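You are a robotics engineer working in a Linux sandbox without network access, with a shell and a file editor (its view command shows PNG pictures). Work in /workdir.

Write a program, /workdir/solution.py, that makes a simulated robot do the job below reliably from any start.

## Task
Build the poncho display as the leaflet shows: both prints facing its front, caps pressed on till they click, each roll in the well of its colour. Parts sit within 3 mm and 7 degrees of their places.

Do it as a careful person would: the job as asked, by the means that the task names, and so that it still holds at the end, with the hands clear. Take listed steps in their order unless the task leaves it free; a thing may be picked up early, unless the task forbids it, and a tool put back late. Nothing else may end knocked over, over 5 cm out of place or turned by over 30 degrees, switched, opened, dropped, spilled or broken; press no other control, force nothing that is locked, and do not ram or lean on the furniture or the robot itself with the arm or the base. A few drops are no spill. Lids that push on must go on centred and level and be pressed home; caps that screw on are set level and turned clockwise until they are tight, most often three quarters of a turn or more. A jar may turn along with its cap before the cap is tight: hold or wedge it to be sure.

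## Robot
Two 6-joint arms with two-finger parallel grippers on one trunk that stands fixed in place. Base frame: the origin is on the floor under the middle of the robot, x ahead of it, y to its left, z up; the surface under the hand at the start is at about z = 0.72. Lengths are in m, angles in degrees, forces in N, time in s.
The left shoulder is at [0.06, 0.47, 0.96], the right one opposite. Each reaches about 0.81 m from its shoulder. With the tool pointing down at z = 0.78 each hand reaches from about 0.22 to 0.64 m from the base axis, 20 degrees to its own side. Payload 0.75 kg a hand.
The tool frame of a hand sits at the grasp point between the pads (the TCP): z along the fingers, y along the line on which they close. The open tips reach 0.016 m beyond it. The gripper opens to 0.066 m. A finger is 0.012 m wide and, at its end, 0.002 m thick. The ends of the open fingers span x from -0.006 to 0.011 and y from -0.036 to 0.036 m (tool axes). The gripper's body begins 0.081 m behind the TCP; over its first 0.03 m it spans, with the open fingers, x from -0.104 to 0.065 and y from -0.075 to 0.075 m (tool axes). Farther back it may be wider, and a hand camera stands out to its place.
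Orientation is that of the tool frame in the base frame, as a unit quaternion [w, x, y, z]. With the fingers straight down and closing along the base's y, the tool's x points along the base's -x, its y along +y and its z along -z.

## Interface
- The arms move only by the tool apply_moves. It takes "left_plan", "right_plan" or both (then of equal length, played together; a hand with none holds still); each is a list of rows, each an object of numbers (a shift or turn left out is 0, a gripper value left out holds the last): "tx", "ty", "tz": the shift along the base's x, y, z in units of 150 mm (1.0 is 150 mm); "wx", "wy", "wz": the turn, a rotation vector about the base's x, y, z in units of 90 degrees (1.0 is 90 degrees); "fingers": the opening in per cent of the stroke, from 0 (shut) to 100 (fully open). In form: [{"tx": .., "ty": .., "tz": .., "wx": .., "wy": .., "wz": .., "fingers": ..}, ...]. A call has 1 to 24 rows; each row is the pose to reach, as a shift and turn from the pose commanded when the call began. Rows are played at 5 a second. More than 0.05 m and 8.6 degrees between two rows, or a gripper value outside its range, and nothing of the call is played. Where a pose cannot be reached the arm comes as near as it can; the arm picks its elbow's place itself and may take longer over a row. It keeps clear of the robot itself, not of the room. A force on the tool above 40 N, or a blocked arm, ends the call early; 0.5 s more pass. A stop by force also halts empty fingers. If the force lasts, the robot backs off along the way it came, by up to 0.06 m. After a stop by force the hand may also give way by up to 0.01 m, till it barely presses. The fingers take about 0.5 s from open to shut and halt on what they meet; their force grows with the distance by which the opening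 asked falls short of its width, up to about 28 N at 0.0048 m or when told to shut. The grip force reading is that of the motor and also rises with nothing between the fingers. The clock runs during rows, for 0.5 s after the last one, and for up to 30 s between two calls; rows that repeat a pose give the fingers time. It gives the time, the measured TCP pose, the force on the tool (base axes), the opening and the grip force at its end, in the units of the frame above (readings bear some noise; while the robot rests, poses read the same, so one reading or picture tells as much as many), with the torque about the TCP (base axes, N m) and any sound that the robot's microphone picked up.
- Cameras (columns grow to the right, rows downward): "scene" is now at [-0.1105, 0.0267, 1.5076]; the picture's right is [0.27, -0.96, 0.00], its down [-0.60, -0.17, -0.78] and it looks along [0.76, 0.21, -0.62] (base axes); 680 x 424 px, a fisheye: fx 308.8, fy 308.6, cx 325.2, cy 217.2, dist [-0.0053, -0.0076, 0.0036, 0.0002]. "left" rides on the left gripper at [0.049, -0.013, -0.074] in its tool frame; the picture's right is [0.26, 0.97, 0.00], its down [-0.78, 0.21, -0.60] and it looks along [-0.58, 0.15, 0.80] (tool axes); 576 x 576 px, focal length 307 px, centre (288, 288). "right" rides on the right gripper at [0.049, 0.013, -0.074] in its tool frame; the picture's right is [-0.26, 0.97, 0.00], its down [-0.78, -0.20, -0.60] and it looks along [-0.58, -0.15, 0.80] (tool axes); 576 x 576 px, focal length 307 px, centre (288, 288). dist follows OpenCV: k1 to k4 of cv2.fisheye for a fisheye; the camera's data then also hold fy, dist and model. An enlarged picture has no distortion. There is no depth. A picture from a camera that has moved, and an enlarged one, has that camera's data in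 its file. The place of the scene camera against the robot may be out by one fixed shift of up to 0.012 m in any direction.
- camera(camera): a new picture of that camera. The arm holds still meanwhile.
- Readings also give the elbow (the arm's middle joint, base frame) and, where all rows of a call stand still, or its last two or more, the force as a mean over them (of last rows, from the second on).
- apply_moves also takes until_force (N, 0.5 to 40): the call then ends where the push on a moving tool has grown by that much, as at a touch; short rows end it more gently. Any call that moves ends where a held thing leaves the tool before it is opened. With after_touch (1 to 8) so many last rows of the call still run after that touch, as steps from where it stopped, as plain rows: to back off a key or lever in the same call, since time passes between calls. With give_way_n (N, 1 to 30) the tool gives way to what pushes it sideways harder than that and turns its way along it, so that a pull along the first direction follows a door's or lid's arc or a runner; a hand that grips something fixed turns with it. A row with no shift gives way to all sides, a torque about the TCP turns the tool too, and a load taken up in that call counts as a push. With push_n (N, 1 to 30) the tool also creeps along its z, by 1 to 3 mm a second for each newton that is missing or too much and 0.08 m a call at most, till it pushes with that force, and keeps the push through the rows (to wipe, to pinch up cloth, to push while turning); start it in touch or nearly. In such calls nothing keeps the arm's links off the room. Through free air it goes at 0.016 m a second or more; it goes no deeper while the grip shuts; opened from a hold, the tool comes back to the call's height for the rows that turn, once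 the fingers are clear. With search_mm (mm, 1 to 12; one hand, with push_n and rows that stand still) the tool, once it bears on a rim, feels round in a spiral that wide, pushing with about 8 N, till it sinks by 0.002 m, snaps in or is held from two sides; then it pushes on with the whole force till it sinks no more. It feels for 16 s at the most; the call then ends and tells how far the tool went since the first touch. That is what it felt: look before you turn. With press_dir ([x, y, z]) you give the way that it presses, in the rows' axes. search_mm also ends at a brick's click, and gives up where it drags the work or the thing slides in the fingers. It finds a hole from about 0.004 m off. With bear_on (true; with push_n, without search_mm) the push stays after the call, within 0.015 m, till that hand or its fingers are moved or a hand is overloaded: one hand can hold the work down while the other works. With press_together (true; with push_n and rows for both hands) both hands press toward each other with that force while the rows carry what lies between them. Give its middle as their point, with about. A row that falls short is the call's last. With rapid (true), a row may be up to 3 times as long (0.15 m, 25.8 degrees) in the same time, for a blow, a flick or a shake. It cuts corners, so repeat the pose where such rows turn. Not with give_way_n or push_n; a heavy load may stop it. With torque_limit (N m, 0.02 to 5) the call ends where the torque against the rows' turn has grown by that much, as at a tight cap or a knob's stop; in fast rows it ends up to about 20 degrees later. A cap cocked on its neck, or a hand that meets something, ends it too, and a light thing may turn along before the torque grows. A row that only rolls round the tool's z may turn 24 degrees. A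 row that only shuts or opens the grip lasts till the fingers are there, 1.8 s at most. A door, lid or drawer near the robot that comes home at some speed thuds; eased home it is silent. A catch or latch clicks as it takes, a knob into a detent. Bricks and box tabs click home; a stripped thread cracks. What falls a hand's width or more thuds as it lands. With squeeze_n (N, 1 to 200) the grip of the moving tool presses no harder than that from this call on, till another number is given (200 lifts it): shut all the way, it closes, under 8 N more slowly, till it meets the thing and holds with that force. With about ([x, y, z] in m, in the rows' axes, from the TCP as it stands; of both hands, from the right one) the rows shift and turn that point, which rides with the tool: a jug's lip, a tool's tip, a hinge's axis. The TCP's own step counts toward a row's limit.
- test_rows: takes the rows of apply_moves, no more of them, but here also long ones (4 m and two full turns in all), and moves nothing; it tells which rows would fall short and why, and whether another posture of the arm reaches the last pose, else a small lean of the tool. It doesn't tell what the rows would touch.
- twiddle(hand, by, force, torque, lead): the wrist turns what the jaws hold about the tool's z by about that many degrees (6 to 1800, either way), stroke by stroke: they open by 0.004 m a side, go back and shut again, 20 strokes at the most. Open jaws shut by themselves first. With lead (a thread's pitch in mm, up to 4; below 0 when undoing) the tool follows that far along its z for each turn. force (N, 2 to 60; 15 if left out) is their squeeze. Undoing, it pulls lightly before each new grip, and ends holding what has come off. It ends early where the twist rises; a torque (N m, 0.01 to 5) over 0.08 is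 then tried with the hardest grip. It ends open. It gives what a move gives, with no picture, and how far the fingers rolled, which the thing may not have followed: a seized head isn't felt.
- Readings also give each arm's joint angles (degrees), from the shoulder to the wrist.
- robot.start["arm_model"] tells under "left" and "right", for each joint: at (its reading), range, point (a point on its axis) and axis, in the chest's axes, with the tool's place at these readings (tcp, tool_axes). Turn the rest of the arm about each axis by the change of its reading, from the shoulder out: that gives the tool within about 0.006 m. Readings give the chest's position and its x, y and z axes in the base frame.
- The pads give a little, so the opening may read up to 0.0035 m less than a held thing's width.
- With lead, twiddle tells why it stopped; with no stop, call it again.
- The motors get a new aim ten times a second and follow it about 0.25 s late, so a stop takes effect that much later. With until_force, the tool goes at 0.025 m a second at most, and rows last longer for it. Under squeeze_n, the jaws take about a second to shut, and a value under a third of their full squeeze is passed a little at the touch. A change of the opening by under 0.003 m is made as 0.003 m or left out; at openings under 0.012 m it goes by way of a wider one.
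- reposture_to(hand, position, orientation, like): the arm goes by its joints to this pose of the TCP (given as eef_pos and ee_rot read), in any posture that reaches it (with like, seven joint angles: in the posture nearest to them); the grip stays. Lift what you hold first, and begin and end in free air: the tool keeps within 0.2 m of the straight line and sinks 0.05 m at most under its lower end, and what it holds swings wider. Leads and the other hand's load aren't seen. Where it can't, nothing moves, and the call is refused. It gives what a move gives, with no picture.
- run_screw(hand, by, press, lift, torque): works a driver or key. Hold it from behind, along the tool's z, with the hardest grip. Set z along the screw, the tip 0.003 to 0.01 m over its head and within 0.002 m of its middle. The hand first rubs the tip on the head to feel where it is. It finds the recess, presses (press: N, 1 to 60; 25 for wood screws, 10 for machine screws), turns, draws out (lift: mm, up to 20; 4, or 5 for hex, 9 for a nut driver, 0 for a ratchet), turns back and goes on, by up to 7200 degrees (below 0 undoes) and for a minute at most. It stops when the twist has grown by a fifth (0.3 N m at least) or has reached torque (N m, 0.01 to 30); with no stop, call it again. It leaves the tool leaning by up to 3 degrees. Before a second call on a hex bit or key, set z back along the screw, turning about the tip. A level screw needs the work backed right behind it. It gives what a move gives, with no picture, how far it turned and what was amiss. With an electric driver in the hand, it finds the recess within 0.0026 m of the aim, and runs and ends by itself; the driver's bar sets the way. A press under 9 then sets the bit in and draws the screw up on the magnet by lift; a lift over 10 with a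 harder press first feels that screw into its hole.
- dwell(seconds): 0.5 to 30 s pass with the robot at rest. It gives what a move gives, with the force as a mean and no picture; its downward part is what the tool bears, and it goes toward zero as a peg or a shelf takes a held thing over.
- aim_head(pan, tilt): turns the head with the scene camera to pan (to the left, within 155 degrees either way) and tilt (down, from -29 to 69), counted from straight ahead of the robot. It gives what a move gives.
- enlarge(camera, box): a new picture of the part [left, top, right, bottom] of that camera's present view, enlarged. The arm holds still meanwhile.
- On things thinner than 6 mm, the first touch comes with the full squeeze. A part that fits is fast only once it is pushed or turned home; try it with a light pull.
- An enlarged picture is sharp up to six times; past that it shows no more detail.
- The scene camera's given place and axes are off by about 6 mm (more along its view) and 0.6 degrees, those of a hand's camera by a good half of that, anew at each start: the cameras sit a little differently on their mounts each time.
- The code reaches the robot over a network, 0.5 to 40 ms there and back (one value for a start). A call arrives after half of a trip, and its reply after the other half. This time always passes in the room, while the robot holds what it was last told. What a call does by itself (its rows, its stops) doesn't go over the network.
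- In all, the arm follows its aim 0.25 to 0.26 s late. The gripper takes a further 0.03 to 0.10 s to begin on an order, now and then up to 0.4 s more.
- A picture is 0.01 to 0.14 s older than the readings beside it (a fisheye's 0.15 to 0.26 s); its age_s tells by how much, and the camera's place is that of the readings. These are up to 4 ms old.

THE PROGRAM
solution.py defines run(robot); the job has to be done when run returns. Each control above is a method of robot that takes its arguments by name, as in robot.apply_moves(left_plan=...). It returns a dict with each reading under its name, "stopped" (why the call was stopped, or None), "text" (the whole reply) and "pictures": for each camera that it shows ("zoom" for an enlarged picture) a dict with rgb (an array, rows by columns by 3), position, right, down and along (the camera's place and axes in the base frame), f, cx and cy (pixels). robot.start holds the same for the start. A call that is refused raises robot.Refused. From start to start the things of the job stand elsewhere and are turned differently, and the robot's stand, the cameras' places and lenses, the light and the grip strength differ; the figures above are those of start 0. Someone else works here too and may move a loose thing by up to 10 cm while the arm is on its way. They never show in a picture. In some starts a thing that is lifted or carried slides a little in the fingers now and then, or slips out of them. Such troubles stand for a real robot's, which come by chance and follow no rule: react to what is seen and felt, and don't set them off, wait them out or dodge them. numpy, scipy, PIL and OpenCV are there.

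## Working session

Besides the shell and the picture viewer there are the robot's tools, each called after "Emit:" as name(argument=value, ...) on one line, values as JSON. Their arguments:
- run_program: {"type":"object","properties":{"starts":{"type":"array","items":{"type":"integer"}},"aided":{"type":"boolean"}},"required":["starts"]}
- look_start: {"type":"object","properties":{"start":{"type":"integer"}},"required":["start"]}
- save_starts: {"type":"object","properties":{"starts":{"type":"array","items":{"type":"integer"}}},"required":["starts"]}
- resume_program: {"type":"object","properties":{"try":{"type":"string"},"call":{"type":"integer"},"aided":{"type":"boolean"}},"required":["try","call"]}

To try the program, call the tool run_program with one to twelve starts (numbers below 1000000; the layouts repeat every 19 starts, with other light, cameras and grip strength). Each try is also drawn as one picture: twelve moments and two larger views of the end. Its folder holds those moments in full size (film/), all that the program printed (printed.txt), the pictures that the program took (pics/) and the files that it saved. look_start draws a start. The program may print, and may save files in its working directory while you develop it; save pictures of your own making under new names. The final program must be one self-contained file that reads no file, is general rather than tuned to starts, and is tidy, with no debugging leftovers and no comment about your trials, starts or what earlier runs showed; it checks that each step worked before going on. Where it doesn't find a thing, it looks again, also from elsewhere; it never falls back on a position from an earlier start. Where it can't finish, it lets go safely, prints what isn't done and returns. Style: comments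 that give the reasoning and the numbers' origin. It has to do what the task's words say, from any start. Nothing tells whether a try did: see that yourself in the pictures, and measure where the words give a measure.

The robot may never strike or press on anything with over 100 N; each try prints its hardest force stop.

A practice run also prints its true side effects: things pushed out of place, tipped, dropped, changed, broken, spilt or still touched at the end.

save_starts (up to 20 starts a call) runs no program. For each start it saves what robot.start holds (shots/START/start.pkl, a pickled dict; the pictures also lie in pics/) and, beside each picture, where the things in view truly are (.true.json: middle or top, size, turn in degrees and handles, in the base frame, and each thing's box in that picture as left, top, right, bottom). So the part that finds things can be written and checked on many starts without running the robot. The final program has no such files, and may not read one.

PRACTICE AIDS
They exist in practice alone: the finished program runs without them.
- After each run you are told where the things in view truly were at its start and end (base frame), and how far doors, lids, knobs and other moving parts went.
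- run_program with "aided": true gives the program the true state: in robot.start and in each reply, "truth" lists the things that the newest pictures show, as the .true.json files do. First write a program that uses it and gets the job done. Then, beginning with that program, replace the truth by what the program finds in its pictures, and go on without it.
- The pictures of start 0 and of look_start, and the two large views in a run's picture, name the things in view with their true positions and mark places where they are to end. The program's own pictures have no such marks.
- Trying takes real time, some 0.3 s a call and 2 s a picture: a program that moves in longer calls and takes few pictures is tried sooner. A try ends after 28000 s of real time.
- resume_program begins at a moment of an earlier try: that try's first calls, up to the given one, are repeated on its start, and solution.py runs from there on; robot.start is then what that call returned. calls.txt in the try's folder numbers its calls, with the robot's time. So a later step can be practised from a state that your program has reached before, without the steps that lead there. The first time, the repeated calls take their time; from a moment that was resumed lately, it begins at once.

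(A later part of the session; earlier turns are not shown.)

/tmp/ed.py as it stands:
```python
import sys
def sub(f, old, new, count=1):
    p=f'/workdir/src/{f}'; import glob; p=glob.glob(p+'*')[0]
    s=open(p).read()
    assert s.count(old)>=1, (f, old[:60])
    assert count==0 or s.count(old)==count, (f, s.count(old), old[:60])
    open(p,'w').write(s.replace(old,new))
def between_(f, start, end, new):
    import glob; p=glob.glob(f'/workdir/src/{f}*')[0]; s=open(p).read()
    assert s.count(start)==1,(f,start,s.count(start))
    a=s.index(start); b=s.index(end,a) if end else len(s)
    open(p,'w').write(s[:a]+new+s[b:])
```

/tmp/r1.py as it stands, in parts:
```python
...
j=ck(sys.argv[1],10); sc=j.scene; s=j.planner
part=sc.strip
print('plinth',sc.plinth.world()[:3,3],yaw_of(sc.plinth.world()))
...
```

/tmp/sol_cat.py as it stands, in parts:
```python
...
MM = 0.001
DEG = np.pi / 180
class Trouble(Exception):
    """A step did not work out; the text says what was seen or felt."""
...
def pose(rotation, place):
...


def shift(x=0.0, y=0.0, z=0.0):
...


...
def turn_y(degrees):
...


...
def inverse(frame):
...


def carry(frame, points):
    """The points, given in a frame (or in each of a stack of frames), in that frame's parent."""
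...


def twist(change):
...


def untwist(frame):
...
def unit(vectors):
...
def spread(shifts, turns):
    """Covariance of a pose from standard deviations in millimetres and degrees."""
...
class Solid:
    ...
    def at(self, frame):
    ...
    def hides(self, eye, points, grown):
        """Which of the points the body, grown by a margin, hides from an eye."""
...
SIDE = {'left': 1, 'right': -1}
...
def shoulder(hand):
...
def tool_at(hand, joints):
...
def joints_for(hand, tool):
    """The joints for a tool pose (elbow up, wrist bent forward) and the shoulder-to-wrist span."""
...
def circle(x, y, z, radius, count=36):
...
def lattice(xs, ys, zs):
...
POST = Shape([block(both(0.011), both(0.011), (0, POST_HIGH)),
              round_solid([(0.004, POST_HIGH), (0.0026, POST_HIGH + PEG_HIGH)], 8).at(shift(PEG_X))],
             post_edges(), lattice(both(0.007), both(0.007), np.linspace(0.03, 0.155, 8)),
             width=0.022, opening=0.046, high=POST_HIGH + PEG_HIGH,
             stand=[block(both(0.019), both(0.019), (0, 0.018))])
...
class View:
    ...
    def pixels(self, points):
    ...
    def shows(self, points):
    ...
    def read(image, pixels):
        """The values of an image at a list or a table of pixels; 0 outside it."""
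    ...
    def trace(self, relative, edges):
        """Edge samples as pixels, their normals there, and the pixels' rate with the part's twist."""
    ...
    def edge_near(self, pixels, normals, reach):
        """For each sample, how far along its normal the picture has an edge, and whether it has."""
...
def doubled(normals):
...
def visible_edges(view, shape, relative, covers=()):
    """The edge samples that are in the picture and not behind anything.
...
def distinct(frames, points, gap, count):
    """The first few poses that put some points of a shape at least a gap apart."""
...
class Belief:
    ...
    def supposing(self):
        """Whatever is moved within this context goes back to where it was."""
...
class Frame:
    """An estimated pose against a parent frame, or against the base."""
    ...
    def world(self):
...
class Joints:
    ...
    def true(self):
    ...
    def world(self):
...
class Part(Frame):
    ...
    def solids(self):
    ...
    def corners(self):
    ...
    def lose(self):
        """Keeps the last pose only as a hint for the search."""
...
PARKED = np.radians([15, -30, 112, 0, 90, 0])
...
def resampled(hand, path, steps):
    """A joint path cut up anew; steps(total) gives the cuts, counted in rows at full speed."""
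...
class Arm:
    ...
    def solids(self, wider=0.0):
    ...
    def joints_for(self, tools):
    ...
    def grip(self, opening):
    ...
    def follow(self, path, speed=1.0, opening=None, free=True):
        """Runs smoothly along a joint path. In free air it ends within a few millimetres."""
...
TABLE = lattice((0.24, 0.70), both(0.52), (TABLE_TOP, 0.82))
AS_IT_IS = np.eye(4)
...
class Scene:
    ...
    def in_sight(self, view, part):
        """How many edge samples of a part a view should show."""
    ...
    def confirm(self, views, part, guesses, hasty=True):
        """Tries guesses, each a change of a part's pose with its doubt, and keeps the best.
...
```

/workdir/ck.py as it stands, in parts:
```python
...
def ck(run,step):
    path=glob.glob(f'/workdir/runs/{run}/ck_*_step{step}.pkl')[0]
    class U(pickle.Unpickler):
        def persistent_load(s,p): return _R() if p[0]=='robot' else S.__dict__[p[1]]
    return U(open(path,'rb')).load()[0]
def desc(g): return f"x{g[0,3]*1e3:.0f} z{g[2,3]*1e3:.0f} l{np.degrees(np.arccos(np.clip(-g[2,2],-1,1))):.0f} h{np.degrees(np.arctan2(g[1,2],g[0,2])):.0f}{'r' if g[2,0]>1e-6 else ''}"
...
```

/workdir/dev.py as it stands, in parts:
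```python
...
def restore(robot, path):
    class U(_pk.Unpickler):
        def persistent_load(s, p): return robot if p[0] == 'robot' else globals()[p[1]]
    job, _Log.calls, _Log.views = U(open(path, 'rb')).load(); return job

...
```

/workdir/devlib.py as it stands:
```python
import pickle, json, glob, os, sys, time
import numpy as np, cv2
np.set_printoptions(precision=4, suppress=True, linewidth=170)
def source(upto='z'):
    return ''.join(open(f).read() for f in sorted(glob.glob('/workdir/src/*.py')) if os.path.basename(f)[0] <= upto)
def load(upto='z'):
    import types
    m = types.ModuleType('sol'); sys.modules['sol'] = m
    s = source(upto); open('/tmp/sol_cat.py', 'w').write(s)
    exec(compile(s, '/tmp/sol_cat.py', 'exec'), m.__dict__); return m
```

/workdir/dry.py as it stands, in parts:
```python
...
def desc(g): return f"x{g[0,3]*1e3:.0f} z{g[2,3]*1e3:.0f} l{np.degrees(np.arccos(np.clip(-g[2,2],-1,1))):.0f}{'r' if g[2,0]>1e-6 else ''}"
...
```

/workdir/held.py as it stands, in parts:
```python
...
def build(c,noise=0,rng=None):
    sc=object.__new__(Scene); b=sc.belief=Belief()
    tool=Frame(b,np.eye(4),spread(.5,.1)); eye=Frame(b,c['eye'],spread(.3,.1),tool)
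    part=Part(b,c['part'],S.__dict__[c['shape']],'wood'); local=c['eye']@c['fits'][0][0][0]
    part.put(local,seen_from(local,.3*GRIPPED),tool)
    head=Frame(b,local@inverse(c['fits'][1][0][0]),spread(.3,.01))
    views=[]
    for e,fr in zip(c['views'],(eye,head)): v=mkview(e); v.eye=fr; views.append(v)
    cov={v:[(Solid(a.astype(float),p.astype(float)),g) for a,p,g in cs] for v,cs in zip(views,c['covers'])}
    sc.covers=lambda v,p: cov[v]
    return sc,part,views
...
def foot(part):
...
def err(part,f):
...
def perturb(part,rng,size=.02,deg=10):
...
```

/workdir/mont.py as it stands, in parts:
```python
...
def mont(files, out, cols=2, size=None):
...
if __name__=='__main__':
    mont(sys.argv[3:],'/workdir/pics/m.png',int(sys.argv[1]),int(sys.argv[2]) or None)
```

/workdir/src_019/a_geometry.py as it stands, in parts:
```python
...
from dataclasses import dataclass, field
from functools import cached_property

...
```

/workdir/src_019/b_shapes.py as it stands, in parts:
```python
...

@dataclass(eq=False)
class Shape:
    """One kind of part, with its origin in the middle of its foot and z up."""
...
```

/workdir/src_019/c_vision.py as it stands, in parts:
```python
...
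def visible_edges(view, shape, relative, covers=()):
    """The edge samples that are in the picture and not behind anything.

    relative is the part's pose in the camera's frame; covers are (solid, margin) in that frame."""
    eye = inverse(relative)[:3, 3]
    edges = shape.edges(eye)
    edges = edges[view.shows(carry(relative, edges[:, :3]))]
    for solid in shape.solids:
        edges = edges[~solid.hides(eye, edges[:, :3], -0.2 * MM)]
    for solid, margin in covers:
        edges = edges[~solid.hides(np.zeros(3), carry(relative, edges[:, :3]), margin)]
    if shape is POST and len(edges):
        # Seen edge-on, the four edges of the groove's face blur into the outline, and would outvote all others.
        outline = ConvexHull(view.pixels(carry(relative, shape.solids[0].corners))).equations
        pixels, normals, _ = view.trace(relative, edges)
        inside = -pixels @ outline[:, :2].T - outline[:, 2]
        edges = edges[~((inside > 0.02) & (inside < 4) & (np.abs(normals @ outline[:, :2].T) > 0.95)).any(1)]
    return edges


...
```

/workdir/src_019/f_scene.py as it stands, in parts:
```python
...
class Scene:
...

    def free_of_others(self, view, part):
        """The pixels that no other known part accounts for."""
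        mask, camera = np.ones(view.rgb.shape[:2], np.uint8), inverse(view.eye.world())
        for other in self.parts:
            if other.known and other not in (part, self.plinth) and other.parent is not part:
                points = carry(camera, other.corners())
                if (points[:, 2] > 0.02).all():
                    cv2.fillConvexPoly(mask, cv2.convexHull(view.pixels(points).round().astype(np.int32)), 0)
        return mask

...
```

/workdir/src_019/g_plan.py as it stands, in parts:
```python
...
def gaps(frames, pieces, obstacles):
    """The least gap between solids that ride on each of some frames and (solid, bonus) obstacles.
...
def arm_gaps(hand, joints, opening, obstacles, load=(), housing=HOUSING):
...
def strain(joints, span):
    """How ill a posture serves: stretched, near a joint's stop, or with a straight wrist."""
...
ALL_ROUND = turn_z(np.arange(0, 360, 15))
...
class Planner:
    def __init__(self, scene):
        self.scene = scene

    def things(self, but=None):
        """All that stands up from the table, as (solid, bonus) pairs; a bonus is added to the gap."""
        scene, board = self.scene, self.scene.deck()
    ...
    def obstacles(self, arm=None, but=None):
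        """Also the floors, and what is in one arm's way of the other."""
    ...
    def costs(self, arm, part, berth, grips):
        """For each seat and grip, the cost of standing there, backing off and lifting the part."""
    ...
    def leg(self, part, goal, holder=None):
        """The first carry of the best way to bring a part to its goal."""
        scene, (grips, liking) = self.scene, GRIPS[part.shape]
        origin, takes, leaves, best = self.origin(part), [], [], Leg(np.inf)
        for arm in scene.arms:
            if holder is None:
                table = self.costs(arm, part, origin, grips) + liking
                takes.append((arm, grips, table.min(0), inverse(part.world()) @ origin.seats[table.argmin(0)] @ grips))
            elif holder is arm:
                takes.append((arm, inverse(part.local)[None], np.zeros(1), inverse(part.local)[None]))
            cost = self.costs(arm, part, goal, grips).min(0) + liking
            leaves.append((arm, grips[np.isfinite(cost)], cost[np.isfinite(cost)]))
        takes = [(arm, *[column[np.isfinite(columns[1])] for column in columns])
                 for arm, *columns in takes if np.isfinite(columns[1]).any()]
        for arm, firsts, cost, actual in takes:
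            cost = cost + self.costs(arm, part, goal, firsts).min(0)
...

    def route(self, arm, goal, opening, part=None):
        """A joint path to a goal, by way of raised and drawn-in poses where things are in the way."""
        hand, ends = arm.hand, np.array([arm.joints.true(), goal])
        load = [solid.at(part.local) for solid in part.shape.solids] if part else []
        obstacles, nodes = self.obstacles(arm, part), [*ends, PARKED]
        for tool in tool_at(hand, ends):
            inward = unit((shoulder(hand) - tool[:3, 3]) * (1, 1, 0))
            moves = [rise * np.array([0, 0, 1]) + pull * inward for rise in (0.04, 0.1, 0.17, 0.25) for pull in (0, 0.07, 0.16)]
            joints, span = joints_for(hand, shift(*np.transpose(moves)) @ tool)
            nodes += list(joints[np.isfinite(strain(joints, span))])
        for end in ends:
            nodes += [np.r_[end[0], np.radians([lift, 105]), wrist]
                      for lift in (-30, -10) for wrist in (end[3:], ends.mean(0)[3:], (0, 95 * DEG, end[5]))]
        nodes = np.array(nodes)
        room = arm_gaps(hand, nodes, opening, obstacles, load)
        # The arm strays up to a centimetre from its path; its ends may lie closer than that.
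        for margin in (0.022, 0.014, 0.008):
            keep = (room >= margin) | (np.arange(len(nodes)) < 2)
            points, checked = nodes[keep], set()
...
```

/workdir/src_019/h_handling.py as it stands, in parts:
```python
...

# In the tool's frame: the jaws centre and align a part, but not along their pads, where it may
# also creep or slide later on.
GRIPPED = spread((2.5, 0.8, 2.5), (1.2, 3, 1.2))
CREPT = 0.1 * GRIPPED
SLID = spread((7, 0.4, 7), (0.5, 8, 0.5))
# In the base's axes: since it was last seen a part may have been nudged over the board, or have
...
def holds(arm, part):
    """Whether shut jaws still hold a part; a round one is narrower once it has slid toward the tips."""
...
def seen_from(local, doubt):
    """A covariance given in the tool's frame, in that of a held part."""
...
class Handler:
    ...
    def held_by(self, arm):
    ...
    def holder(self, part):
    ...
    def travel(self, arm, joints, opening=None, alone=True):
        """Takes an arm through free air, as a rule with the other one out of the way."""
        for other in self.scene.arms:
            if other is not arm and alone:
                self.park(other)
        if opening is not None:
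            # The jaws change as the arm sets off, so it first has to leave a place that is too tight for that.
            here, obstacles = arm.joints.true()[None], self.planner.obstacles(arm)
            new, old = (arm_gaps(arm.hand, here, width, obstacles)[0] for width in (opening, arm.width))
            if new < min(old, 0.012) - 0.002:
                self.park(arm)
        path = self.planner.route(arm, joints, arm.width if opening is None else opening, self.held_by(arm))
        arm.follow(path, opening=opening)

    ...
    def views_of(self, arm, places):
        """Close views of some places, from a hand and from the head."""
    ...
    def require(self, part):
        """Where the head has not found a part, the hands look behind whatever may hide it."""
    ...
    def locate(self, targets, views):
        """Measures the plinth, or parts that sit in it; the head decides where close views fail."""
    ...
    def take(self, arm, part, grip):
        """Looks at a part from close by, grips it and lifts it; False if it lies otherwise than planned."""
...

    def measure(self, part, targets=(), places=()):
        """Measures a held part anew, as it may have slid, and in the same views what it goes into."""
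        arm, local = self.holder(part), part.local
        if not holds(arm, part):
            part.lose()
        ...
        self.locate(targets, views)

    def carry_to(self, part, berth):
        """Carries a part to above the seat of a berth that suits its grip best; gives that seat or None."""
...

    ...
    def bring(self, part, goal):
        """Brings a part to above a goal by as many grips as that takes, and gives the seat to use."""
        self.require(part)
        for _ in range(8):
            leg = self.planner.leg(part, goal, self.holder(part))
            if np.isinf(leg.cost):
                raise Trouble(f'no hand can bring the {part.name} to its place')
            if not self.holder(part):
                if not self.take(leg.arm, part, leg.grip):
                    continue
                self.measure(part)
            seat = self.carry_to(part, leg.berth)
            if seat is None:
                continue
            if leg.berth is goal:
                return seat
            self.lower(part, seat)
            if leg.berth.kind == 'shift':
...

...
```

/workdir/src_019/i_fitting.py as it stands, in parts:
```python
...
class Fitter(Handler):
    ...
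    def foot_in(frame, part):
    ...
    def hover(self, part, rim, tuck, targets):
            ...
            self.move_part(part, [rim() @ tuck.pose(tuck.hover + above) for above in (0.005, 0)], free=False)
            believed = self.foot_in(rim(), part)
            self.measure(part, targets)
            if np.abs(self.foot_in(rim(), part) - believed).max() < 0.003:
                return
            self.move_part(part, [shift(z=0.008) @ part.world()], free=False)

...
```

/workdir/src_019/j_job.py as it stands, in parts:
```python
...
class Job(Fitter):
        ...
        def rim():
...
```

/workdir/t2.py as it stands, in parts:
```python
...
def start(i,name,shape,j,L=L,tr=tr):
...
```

```bash
cd /workdir && cat > /tmp/e1.py <<'E'
import sys; sys.path.insert(0,'/tmp')
from ed import *
sub('f_', '''    def free_of_others(self, view, part):''', '''    def slides(self, views, part, angles):
        """The likeliest poses of a held part that has slid by up to 26 mm and turned by about these angles.

        The views vote together, as one alone often shows only edges along which the part can slide."""
        steps, covers, found = np.arange(-8, 9, 2) * MM, [self.covers(view, part) for view in views], []
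        fine = (shift(*lattice(steps, [0], steps).T)[:, None] @ turn_y(np.arange(-4, 5, 2))).reshape(-1, 4, 4)
        for x, z, angle in itertools.product((-0.018, 0, 0.018), (-0.018, 0, 0.018), angles):
            frames, score = shift(x, 0, z) @ fine @ turn_y(angle) @ part.local, np.zeros(len(fine))
            for view, hiding in zip(views, covers):
                tool = inverse(view.eye.world()) @ part.parent.world()
                middle = tool @ frames[len(fine) // 2]
                edges = visible_edges(view, part.shape, middle, hiding)
                if len(edges) >= 12:
                    # The blur bridges the steps of the search; an edge that is missing counts against a pose.
                    blur = max(1.5, round(0.8 * MM * view.focal / np.linalg.norm(tool[:3, 3])))
                    some = edges[::len(edges) // 100 + 1]
                    grain = view.read(view.grain(blur), view.pixels(carry(tool @ frames, some[:, :3])))
                    agreement = np.sqrt(blur) * (grain * doubled(view.trace(middle, some)[1])).sum(-1).mean(1)
                    score += len(edges) * (agreement - 0.25)
            found += [(score[k], frames[k]) for k in np.argsort(-score)[:6]]
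        return distinct([frame for _, frame in sorted(found, key=lambda entry: -entry[0])],
                        part.shape.coloured, 0.004, len(angles) // 6 + 3)

    def free_of_others(self, view, part):''')
sub('h_', '''# In the tool's frame: the jaws centre and align a part, but not along their pads, where it may
# also creep or slide later on.
GRIPPED = spread((2.5, 0.8, 2.5), (1.2, 3, 1.2))
CREPT = 0.1 * GRIPPED
SLID = spread((7, 0.4, 7), (0.5, 8, 0.5))''', '''# In the tool's frame: the jaws centre and align a part, but not along their pads, where it may
# also creep later on, or slide so far that only a search finds it again.
GRIPPED = spread((2.5, 0.8, 2.5), (1.2, 3, 1.2))
CREPT = 0.1 * GRIPPED
SLID = spread((3, 0.3, 3), (0.4, 3, 0.4))''')
between_('h_', '    def measure(self', '    def carry_to(', '''    def measure(self, part, targets=(), places=(), swing=10):
        """Measures a held part anew, and in the same views what it goes into; gives how far it has slid.

        It may have turned between the pads by up to swing degrees, and half as much again."""
        arm, local = self.holder(part), part.local
        if not holds(arm, part):
            part.lose()
            raise Trouble(f'the {part.name} has left the fingers')
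        views = self.views_of(arm, np.vstack([part.corners(), *places]))
        slid = self.scene.slides(views, part, range(-swing, swing + 1, 10))
        guesses = [(AS_IT_IS, seen_from(local, CREPT))] + [(inverse(local) @ each, seen_from(each, SLID)) for each in slid]
        if self.scene.confirm(views, part, guesses, hasty=False) < 0:
            raise Trouble(f'the {part.name} is not in the fingers as it was')
        self.locate(targets, views)
        return np.abs(carry(part.local - local, part.shape.solids[0].corners)).max()

    def present(self, part):
        """Holds a part that may have slid where the head sees the most of it, and measures it there."""
        scene, arm = self.scene, self.holder(part)
        self.lift(part, least=0.02)
        places = shift(*lattice((0.32, 0.42), np.array([0.05, 0.2]) * SIDE[arm.hand], (0.95, 1.03, 1.1)).T)
        tools = places[:, None] @ ALL_ROUND @ pose(arm.tool.world()[:3, :3], np.zeros(3))
        joints, span = joints_for(arm.hand, tools.reshape(-1, 4, 4))
        load = [solid.at(part.local) for solid in part.shape.solids]
        room = arm_gaps(arm.hand, joints, arm.width, self.planner.obstacles(but=part), load)
        joints, wide, shown = joints[(strain(joints, span) < 3) & (room > 0.025)], scene.view(TABLE), []
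        with scene.belief.supposing():
            for arm.joints.reading in joints - arm.joints.offset:
                shown.append(scene.in_sight(wide, part))
        if shown:
            way = np.abs(joints - arm.joints.true()).max(1)
            self.travel(arm, joints[np.argmax(np.divide(shown, max(shown) + 1) - 0.1 * way)])
        try:
            self.measure(part, swing=20)
        except Trouble:
            if not self.holder(part):
                raise
            self.measure(part, swing=180)

''')
sub('h_', '''        self.require(part)
        for _ in range(8):
            leg = self.planner.leg(part, goal, self.holder(part))
            if np.isinf(leg.cost):
                raise Trouble(f'no hand can bring the {part.name} to its place')
            if not self.holder(part):
                if not self.take(leg.arm, part, leg.grip):
                    continue
                self.measure(part)
            seat''', '''        self.require(part)
        if self.holder(part):
            self.present(part)
        for _ in range(8):
            leg = self.planner.leg(part, goal, self.holder(part))
            if np.isinf(leg.cost):
                raise Trouble(f'no hand can bring the {part.name} to its place')
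            if not self.holder(part):
                self.planner.tried.append((leg.arm, part, leg.grip))
                if not self.take(leg.arm, part, leg.grip):
                    continue
                if self.measure(part) > 0.012:
                    self.present(part)
                    continue
            seat''')
sub('i_', '''            believed = self.foot_in(rim(), part)
            self.measure(part, targets)
''', '''            believed = self.foot_in(rim(), part)
            if self.measure(part, targets) > 0.012:
                raise Trouble(f'the {part.name} has slid in the fingers')
''')
sub('g_', '''        self.scene = scene

''', '''        self.scene = scene
        self.tried = []             # arm, part and grip of each attempt to take something

''')
sub('g_', '''                table = self.costs(arm, part, origin, grips) + liking
''', '''                # A part that is still to be taken was not served well by a grip of that height and lean.
                alike = [np.abs(grips[:, 2] - grip[2]).max(1) < 1e-6 for *who, grip in self.tried if who == [arm, part]]
                table = self.costs(arm, part, origin, grips) + liking + 3 * sum(alike)
''')
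between_('g_', '    def route(self', None, '''    def route(self, arm, goal, opening, part=None):
        """The way to a goal posture, as joint paths with their speeds."""
        load = [solid.at(part.local) for solid in part.shape.solids] if part else []
        room = partial(arm_gaps, arm.hand, opening=opening, obstacles=self.obstacles(arm, part), load=load)
        ends = np.array([arm.joints.true(), goal])
        with suppress(Trouble):
            return [(open_way(arm.hand, ends, room), 1.0)]
        up, down = (climb(arm.hand, end, room) for end in ends)
        ways = (up[1:], 0.3), (open_way(arm.hand, np.array([up[-1], down[-1]]), room), 1.0), (down[-2::-1], 0.3)
        return [(path, speed) for path, speed in ways if len(path)]
''')
sub('g_', '''@dataclass
class Berth:''', '''def open_way(hand, ends, room):
    """A joint path between two postures, by way of raised and drawn-in ones; room(joints) gives gaps."""
    nodes = [*ends, PARKED]
    for tool in tool_at(hand, ends):
        inward = unit((shoulder(hand) - tool[:3, 3]) * (1, 1, 0))
        moves = [rise * np.array([0, 0, 1]) + pull * inward for rise in (0.04, 0.1, 0.17, 0.25) for pull in (0, 0.07, 0.16)]
        joints, span = joints_for(hand, shift(*np.transpose(moves)) @ tool)
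        nodes += list(joints[np.isfinite(strain(joints, span))])
    for end in ends:
        nodes += [np.r_[end[0], np.radians([lift, 105]), wrist]
                  for lift in (-30, -10) for wrist in (end[3:], ends.mean(0)[3:], (0, 95 * DEG, end[5]))]
    nodes = np.array(nodes)
    rooms = room(nodes)
    # The arm strays up to a centimetre from its path; its ends may lie closer than that.
    for margin in (0.022, 0.014, 0.008):
        points, checked = nodes[(rooms >= margin) | (np.arange(len(nodes)) < 2)], set()
        lengths = np.abs((points[:, None] - points) * (2, 2, 1.5, 1, 1, 0.8)).max(-1) + 0.15
        while True:
            distances, previous = dijkstra(lengths, indices=1, return_predecessors=True)
            if np.isinf(distances[0]):
                break
            chain = [0]
            while chain[-1] != 1:
                chain.append(previous[chain[-1]])
            unchecked = [pair for pair in itertools.pairwise(chain) if pair not in checked]
            if not unchecked:
                return points[chain[1:]]
            a, b = unchecked[0]
            samples = resampled(hand, points[[a, b]], lambda total: np.linspace(0, total, int(3 * total) + 3))
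            tools = tool_at(hand, samples)[:, :3, 3]
            need = np.min([np.full(len(samples), margin)] + [
                gap - 0.002 + 0.15 * np.linalg.norm(tools - tool[:3, 3], axis=1)
                for gap, tool in zip(rooms[:2], tool_at(hand, ends))], 0)
            if (room(samples) >= need).all():
                checked.add((a, b))
            else:
                lengths[a, b] = lengths[b, a] = 0
    raise Trouble(f'the {hand} arm has no free way')


def climb(hand, start, room):
    """A joint path up out of a tight place, a centimetre at a time, each step to where there is the most room."""
    moves = shift(*lattice((0, -0.006, 0.006), (0, -0.006, 0.006), [0.01]).T)[:, None]
    turns = twist(np.c_[np.zeros((7, 3)), np.vstack([np.zeros(3), np.eye(3), -np.eye(3)]) * 2 * DEG])
    path, rooms = [start], list(room(start[None]))
    while rooms[-1] < 0.022 and len(path) < 25:
        steps, span = joints_for(hand, (moves @ tool_at(hand, path[-1]) @ turns).reshape(-1, 4, 4))
        gap = room(steps)
        merit = gap - 0.001 * strain(steps, span) - 0.01 * np.abs(steps - path[-1]).max(1)
        if np.isinf(merit.max()) or gap[merit.argmax()] < min(rooms[0] - 0.002, 0.004):
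            break
        path.append(steps[merit.argmax()])
        rooms.append(gap[merit.argmax()])
    return np.array(path)


@dataclass
class Berth:''')
sub('h_', '''        path = self.planner.route(arm, joints, arm.width if opening is None else opening, self.held_by(arm))
        arm.follow(path, opening=opening)''', '''        for path, speed in self.planner.route(arm, joints, arm.width if opening is None else opening, self.held_by(arm)):
            arm.follow(path, speed, opening)''')
sub('a_', 'from functools import cached_property', 'from functools import cached_property, partial')
E
python3 /tmp/e1.py && sed -i 's/^print(s.route.*/s.tried=[]\nfor p,v in s.route(arm,goal,opening): print(v,np.degrees(p).round(0),arm_gaps(hand,p,opening,obs).round(4))/; s/^part=sc.strip/part=sc.strip; s.tried=[]/' /tmp/r1.py && time python3 /tmp/r1.py 019_start71 | tail -22;  python3 /tmp/r1.py 019_start90 | tail -12
```

```text
 [-0.84  0.01 -0.54  0.13]
 [ 0.54 -0.01 -0.84  0.8 ]
 [ 0.    0.    0.    1.  ]]
up 0 [ 35.  29. 108.  53.  34.  82.] 0.0 [0.006]
back 0 [ 35.  29. 108.  53.  34.  82.] 0.0 [0.006]
up 0.02 [ 35.  27. 108.  50.  35.  86.] 0.0 [0.0022]
back 0.02 [ 34.  26. 109.  51.  35.  83.] 0.0 [0.0024]
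up 0.04 [ 35.  24. 107.  47.  37.  90.] 0.0 [0.0019]
back 0.04 [ 33.  23. 111.  49.  37.  85.] 0.0 [0.0024]
up 0.06 [ 35.  22. 106.  44.  40.  93.] 0.0 [0.0023]
back 0.06 [ 31.  20. 111.  47.  39.  86.] 0.0 [0.0074]
up 0.08 [ 35.  19. 105.  41.  42.  97.] 0.0 [0.0143]
back 0.08 [ 30.  17. 112.  45.  42.  87.] 0.0 [0.0174]
up 0.1 [ 35.  17. 104.  39.  45. 100.] 0.0 [0.0173]
back 0.1 [ 28.  15. 112.  43.  44.  89.] 0.0 [0.03]
up 0.14 [ 35.  14. 101.  35.  50. 105.] 0.0 [0.03]
back 0.14 [ 25.   9. 112.  40.  50.  91.] 0.0 [0.03]
1.0 [[ 40.  17. 112.  43.  31.  98.]
 [ 40.  22. 113.  52.  26.  88.]] [0.0272 0.0296]
0.3 [[ 38.  24. 112.  53.  29.  85.]
 [ 37.  27. 110.  53.  31.  84.]
 [ 35.  29. 108.  53.  34.  82.]] [0.0199 0.0121 0.006 ]
back 0.06 [ 31.  20. 111.  47.  40.  86.] 0.0 [0.0072]
up 0.08 [ 35.  20. 105.  41.  42.  97.] 0.0 [0.0139]
back 0.08 [ 30.  17. 112.  45.  42.  87.] 0.0 [0.0167]
up 0.1 [ 35.  17. 104.  39.  45. 100.] 0.0 [0.0167]
back 0.1 [ 28.  15. 112.  43.  45.  89.] 0.0 [0.03]
up 0.14 [ 35.  14. 101.  35.  50. 105.] 0.0 [0.03]
back 0.14 [ 25.  10. 112.  40.  50.  91.] 0.0 [0.03]
1.0 [[ 40.  17. 112.  43.  31.  98.]
 [ 40.  22. 113.  52.  26.  88.]] [0.027  0.0294]
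0.3 [[ 38.  25. 112.  53.  29.  85.]
 [ 37.  27. 110.  53.  31.  84.]
 [ 35.  29. 108.  53.  34.  82.]] [0.0196 0.0118 0.0062]
real	0m2.420s
user	0m2.384s
sys	0m0.179s
```

```bash
cd /workdir && sed -i "s/    return U(open(path,'rb')).load()\[0\]/    j=U(open(path,'rb')).load()[0]; j.planner.__dict__.setdefault('tried',[]); return j/" ck.py && sed -i "s/job, _Log.calls, _Log.views = U(open(path, 'rb')).load(); return job/job, _Log.calls, _Log.views = U(open(path, 'rb')).load(); job.planner.__dict__.setdefault('tried', []); return job/" dev.py && cat > held3.py <<'E'
from held import *
def old(sc,views,part):
    local=part.local
    return sc.confirm(views,part,[(AS_IT_IS,seen_from(local,d)) for d in (CREPT,spread((7, 0.4, 7), (0.5, 8, 0.5)))],hasty=False)
def new(sc,views,part,swing=10):
    local=part.local; slid=sc.slides(views,part,range(-swing,swing+1,10))
    return sc.confirm(views,part,[(AS_IT_IS, seen_from(local, CREPT))] + [(inverse(local) @ each, seen_from(each, SLID)) for each in slid],hasty=False)
if __name__=='__main__':
    import multiprocessing as mp
    def job(c):
        cv2.setNumThreads(1)
        sc,part,views=build(c); ev=old(sc,views,part); f=foot(part)
        sc,part,views=build(c); ev1=new(sc,views,part); e1=err(part,f)
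        sc,part,views=build(c); perturb(part,np.random.default_rng(c['call']),.008 if c['shape'] in('CAP','STRIP') else .02); ev2=new(sc,views,part); e2=err(part,f)
        return ev,ev1,e1,ev2,e2
    for shape in sys.argv[1].split(','):
        cs=[c for c in D if c['shape']==shape and c['run'] not in('019_start80','019_start88')]; cs=cs[::max(1,len(cs)//int(sys.argv[2]))]; t=time.time()
        with mp.Pool(2) as p: R=np.array(p.map(job,cs))
        print(shape,len(R),'zero',(R[:,0]==0).sum(),'jumps',(R[:,2]>2).sum(),'missed',((R[:,4]>3)&(R[:,0]>0)).sum(),f'{time.time()-t:.0f}s')
        for c,r in zip(cs,R):
            if r[2]>2 or r[4]>3 and r[0]>0: print('  ',c['run'],c['call'],c['first'],c['text'][:32],r.round(0).astype(int),flush=True)
E
export OMP_NUM_THREADS=1 OPENBLAS_NUM_THREADS=1; time python3 held3.py POST,ROLL,SIGN,STRIP,CAP 40
```

```text
POST 44 zero 4 jumps 3 missed 4 124s
   018_start75 201 76 [x0 z68 lean60 head-91] [58.8  0 [14 14  0 14 16]
   019_start61 184 74 [x0 z69 lean60 head-90] [59.2 -0 [19 19  0 18 18]
   019_start71 153 58 [x0 z68 lean61 head89] [58.8  0. [19 19  0  0 25]
   019_start71 246 95 [x-0 z90 lean25 head-90] [37.3   [ 0 16  8  0 20]
   019_start77 144 60 [x0 z70 lean62 head90] [62.4  1. [22 22  0 24  5]
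   019_start87 165 65 [x0 z85 lean26 head-88] [38.9 -1 [36 50  4 36  0]
   019_start94 175 63 [x-0 z110 lean39 head90] [78.  - [-6 68 23 64 23]
ROLL 44 zero 0 jumps 0 missed 0 193s
SIGN 53 zero 0 jumps 1 missed 2 135s
   019_start55 191 83 [x-24 z123 lean24 head1] [ 28.9  [43 57 10 61  9]
   019_start94 260 101 [x69 z120 lean59 head-180 rolled [137 137   0 139   8]
STRIP 47 zero 0 jumps 0 missed 6 86s
   018_start60 321 128 [x-0 z33 lean11 head-178] [ 6.6  [59 59  0 55 10]
   018_start63 310 137 [x2 z31 lean1 head-19 rolled] [- [76 76  0 71  6]
   018_start64 351 143 [x-1 z33 lean0 head-54] [-0.4  0 [81 81  0 78  4]
   018_start71 403 173 [x81 z32 lean37 head180 rolled]  [73 73  0 36 19]
   018_start71 446 192 [x82 z33 lean33 head180 rolled]  [84 84  0 77  5]
   019_start77 324 138 [x-26 z33 lean3 head-168 rolled] [56 56  0 55  3]
Still running in the background as job /tmp/bash_jobs.1000/8e6188523c01 (pid 9827).
```

```bash
sleep 60; cat /tmp/bash_jobs.1000/8e6188523c01/stdout | tail -4; cd /workdir && cat > held4.py <<'E'
from held3 import *
from mont import mont
out=[]
for a in sys.argv[1:]:
    run,call=a.split(':'); c=[c for c in D if c['run'].endswith(run) and c['call']==int(call)][0]
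    sc,part,views=build(c); before=part.local; ev=new(sc,views,part); print(a,round(ev),desc(inverse(before)),'->',desc(inverse(part.local)),(untwist(part.local@inverse(before))*[1e3,1e3,1e3,57.3,57.3,57.3]).round(1))
    for v in views:
        k=400/v.size[0]; im=cv2.resize(v.rgb,(400,400),interpolation=cv2.INTER_AREA)
        rel=inverse(v.eye.world())@part.world(); E=visible_edges(v,part.shape,rel,sc.covers(v,part))
        if len(E):
            p,n,_=v.trace(rel,E); miss,ok=v.edge_near(p,n,2); ok&=np.abs(miss)<1.3
            for (x,y),o in zip((p+.5)*k-.5,ok): cv2.circle(im,(int(x*16),int(y*16)),14,(0,255,255) if o else (255,0,255),-1,cv2.LINE_AA,4)
        cv2.putText(im,a,(3,14),0,.45,(255,255,0),1); out.append(np.ascontiguousarray(im[...,::-1]))
mont(out,'/workdir/pics/m.png',4)
E
python3 held4.py 80:151 88:174 55:191 87:165 019_start71:246 019_start71:179
```

```text
   018_start71 403 173 [x81 z32 lean37 head180 rolled]  [73 73  0 36 19]
   018_start71 446 192 [x82 z33 lean33 head180 rolled]  [84 84  0 77  5]
   019_start77 324 138 [x-26 z33 lean3 head-168 rolled] [56 56  0 55  3]
CAP 41 zero 0 jumps 0 missed 0 86s
80:151 15 x-1 z96 l15 h93 -> x0 z115 l6 h99 [13.1 -0.2 18.2 -0.5 -9.5 -1.5]
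88:174 61 x-2 z84 l52 h-90 -> x-2 z104 l45 h-89 [22.  -1.   6.4 -0.1 -6.7  0.7]
55:191 57 x-24 z123 l24 h1 -> x-15 z123 l25 h2 [ 8.6  0.2 -4.   0.5  0.1 -0.1]
87:165 50 x-0 z86 l26 h-87 -> x-0 z88 l31 h-88 [-4.6  0.   5.  -0.   5.1 -0.2]
019_start71:246 16 x0 z90 l25 h-90 -> x1 z98 l26 h-89 [ 1.9 -0.6  7.6  0.2  1.   0.5]
019_start71:179 14 x0 z90 l37 h-91 -> x1 z102 l34 h-89 [ 6.7 -0.5 10.4  1.  -3.  -0.1]
```

View /workdir/pics/m.png

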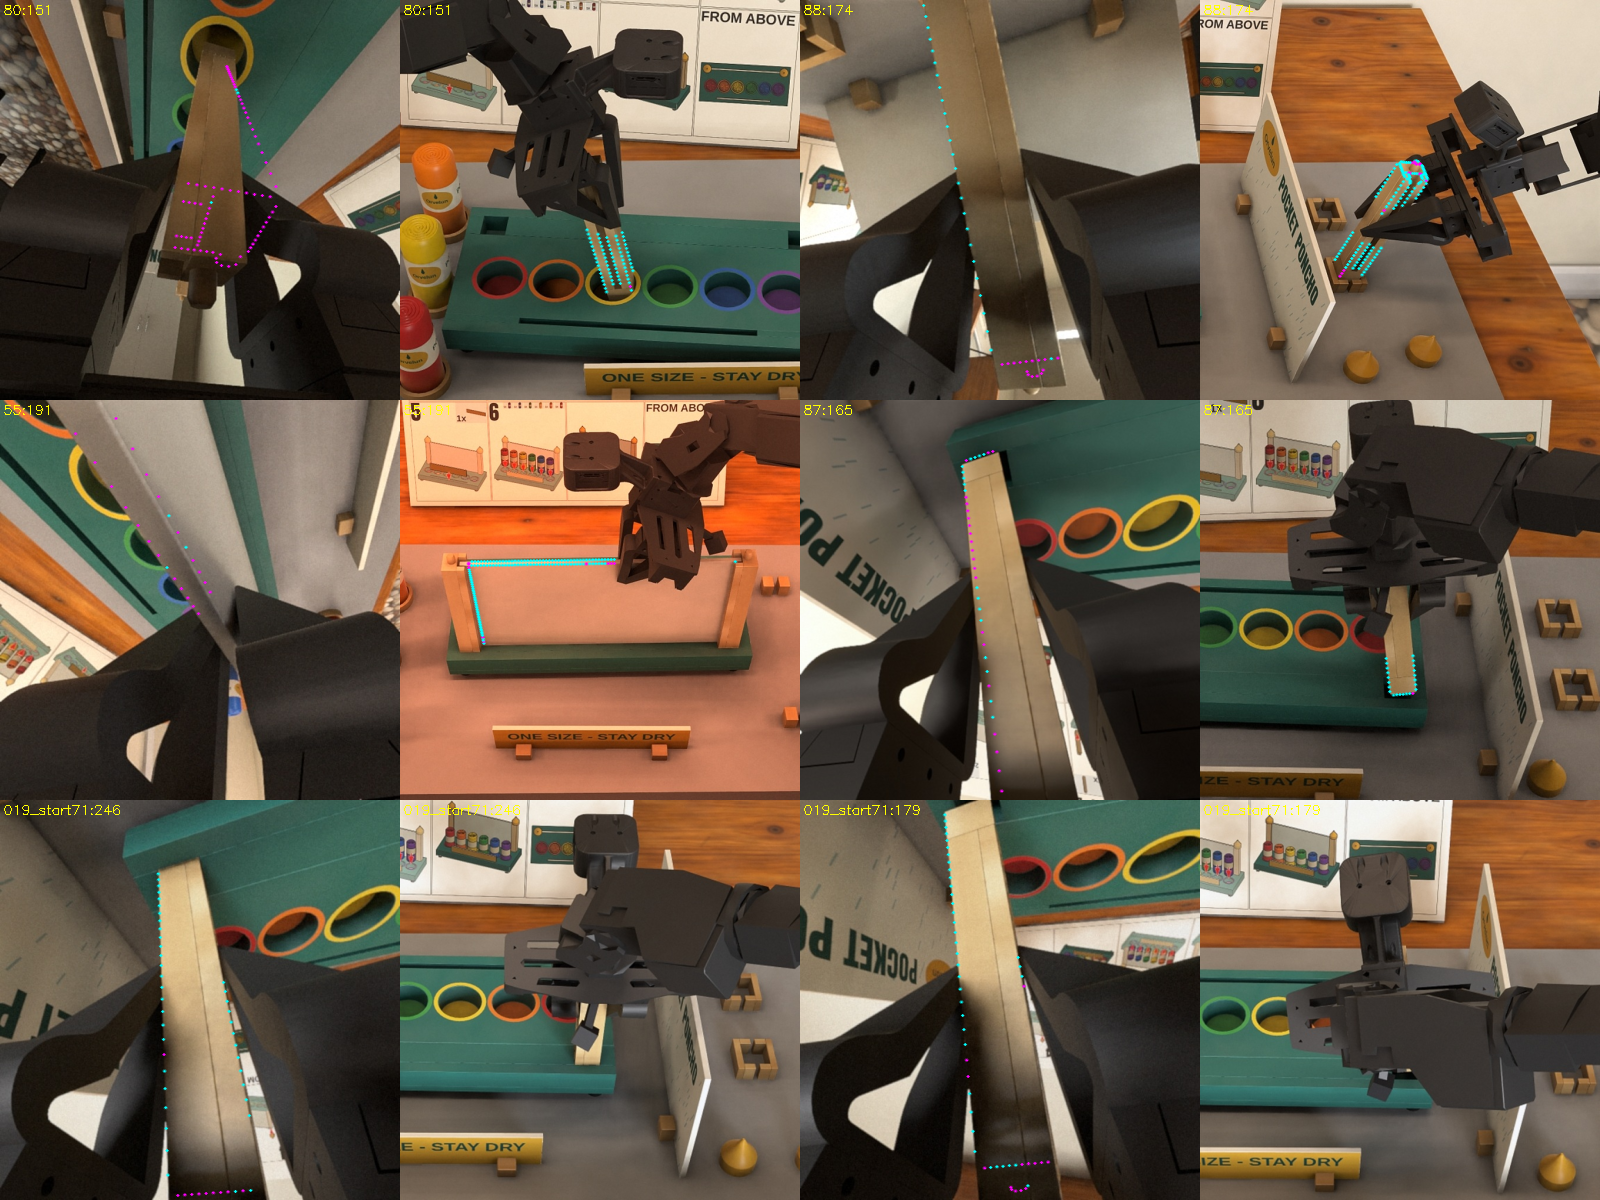

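```bash
cd /workdir && python3 - <<'E'
s=open('held.py').read()
s=s.replace("local=c['eye']@c['fits'][0][0][0]","hl=c['eye']@inverse(c['views'][0][7])@c['views'][1][7]; local=c['eye']@c['fits'][0][0][0] if c['first']==c['views'][0][1] else hl@c['fits'][1][0][0]")
s=s.replace("head=Frame(b,local@inverse(c['fits'][1][0][0]),spread(.3,.01))","head=Frame(b,hl,spread(.3,.01))")
open('held.py','w').write(s)
E
cat > /tmp/h5.py <<'E'
import sys; sys.path.insert(0,'/workdir')
from held3 import *
for run,call in (('88',174),('87',165),('019_start71',179)):
    c=[c for c in D if c['run'].endswith(run) and c['call']==call][0]
    sc,part,views=build(c); v=views[0]; rel=inverse(v.eye.world())@part.world(); eye=inverse(rel)[:3,3]; print('eye in part',eye*1e3,'eye in tool',c['eye'][:3,3]*1e3,v.focal)
    E=POST.creases; E=E[np.abs(E[:,5])>.99]
    def tally(E): 
        import collections; return dict(collections.Counter((round(x*1e3),round(y*1e3)) for x,y in E[:,:2]))
    E=E[v.shows(carry(rel,E[:,:3]))]; print('shown',tally(E))
    for s in POST.solids: E=E[~s.hides(eye,E[:,:3],-.2*MM)]
    print('self',tally(E))
    for s,m in sc.covers(v,part): E=E[~s.hides(np.zeros(3),carry(rel,E[:,:3]),m)]
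    print('covers',tally(E))
    E=visible_edges(v,POST,rel,sc.covers(v,part)); print('final',tally(E[np.abs(E[:,5])>.99]))
E
python3 /tmp/h5.py
```

```text
eye in part [13.3608 90.1126 66.2346] eye in tool [ 48.3169  12.8725 -75.5033] 306.6
shown {(-11, -11): 31, (-11, 11): 31, (11, -11): 31, (11, 11): 30, (11, -3): 26, (11, 3): 26}
self {(-11, 11): 31, (11, -11): 31, (11, 11): 30, (11, -3): 26, (11, 3): 26}
covers {(-11, 11): 31, (11, -11): 16, (11, 11): 19, (11, -3): 14, (11, 3): 15}
final {(-11, 11): 31, (11, -11): 9}
eye in part [ 10.7764  80.5558 132.4056] eye in tool [ 53.3092  12.2904 -76.7518] 306.6
shown {(-11, -11): 31, (-11, 11): 30, (11, -11): 31, (11, 11): 30, (11, -3): 26, (11, 3): 26}
self {(-11, 11): 30, (11, -11): 31, (11, 11): 30, (11, -3): 26, (11, 3): 26}
covers {(-11, 11): 30, (11, -11): 31, (11, 11): 30, (11, -3): 26, (11, 3): 26}
final {(-11, 11): 30, (11, 11): 30}
eye in part [ 13.813   79.2385 119.5417] eye in tool [ 45.1233  13.0667 -71.1153] 306.6
shown {(-11, -11): 31, (-11, 11): 30, (11, -11): 31, (11, 11): 30, (11, -3): 26, (11, 3): 26}
self {(-11, 11): 30, (11, -11): 31, (11, 11): 30, (11, -3): 26, (11, 3): 26}
covers {(-11, 11): 30, (11, -11): 15, (11, 11): 20, (11, -3): 13, (11, 3): 14}
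final {(-11, 11): 30, (11, -11): 4}
```

```bash
cd /workdir && python3 - <<'E'
import sys; sys.path.insert(0,'/tmp')
from ed import *
sub('c_','''        inside = -pixels @ outline[:, :2].T - outline[:, 2]
        edges = edges[~((inside > 0.02) & (inside < 4) & (np.abs(normals @ outline[:, :2].T) > 0.95)).any(1)]''','''        parallel = np.abs(normals @ outline[:, :2].T) > 0.95
        inside = np.where(parallel, -pixels @ outline[:, :2].T - outline[:, 2], np.inf).min(1)
        edges = edges[(inside < 0.02) | (inside > 4)]''')
E
export OMP_NUM_THREADS=1 OPENBLAS_NUM_THREADS=1; python3 /tmp/h5.py | grep final; python3 held4.py 80:151 88:174 88:179 87:165 019_start71:246 019_start71:179;  time python3 held3.py POST 60
```

```text
final {(-11, 11): 31, (11, -11): 16}
final {(-11, 11): 30, (11, 11): 30}
final {(-11, 11): 30, (11, -11): 15}
80:151 69 x-0 z90 l25 h90 -> x-0 z115 l16 h88 [16.7 -0.1 20.8 -0.8 -9.3 -1.2]
88:174 79 x0 z70 l60 h-90 -> x0 z90 l53 h-90 [21.9  0.2  4.3  0.  -6.7  0.6]
88:179 21 x1 z90 l50 h-91 -> x1 z89 l52 h-91 [-0.6 -0.1 -0.9 -0.1  2.   0.8]
87:165 36 x-0 z86 l26 h-87 -> x-0 z86 l27 h-87 [-0.4  0.  -0.5  0.   0.7 -0. ]
019_start71:246 24 x0 z90 l25 h-90 -> x1 z90 l26 h-89 [-1.5 -0.6  0.7  0.2  1.   0.5]
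019_start71:179 23 x0 z90 l37 h-91 -> x1 z91 l38 h-90 [-0.2 -0.6  1.5  0.3  0.8  1.3]
POST 87 zero 2 jumps 4 missed 21 466s
   018_start55 172 80 [x-0 z90 lean27 head-89] [40.2 - [22 22  0 18 20]
   018_start59 157 61 [x0 z89 lean25 head-88] [38.6 -1 [27 27  0 25 19]
   018_start61 247 150 [x-0 z88 lean38 head90] [54.8  0 [23 49 20 22 18]
   018_start61 279 171 [x0 z67 lean60 head-90] [58.2 -0 [25 25  0 19 17]
   018_start65 156 60 [x0 z89 lean59 head90] [75.9  0. [15 15  0 13 10]
   018_start71 165 70 [x0 z68 lean61 head90] [59.9 -0. [25 25  0 21 17]
   018_start71 197 83 [x1 z110 lean38 head-90] [66.5 - [23 23  0 21 19]
   018_start75 181 67 [x-0 z90 lean49 head90] [66.6  0 [20 20  0 17 17]
   018_start75 201 76 [x0 z68 lean60 head-91] [58.8  0 [17 17  0 18 16]
   019_start61 184 74 [x0 z69 lean60 head-90] [59.2 -0 [19 19  0 18 18]
   019_start71 153 58 [x0 z68 lean61 head89] [58.8  0. [26 26  0 21 17]
   019_start71 183 71 [x1 z95 lean36 head-90] [55.2  0 [25 25  0 24 18]
   019_start71 202 75 [x1 z98 lean48 head-90] [70.9 -0 [19 26 30 23 13]
   019_start71 246 95 [x-0 z90 lean25 head-90] [37.3   [24 24  0 22 13]
   019_start76 156 63 [x1 z72 lean48 head-89] [52.1 -0 [20 20  0 20  5]
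   019_start77 144 60 [x0 z70 lean62 head90] [62.4  1. [24 24  0 27  6]
   019_start77 164 69 [x-0 z109 lean25 head-88] [44.5  [26 26  0 23 14]
   019_start87 153 61 [x0 z86 lean26 head-88] [38.2 -1 [29 48  9 25 15]
   019_start87 165 65 [x0 z85 lean26 head-88] [38.9 -1 [36 36  0 45 16]
   019_start90 157 60 [x-0 z70 lean50 head90] [52.9 -0 [22 22  0 22 20]
   019_start92 156 62 [x0 z69 lean60 head90] [59.7  0. [30 30  0 26 11]
   019_start94 175 63 [x-0 z110 lean39 head90] [78.  - [-11  66  24  65  23]
real	7m48.127s
user	14m29.209s
sys	0m10.993s
```

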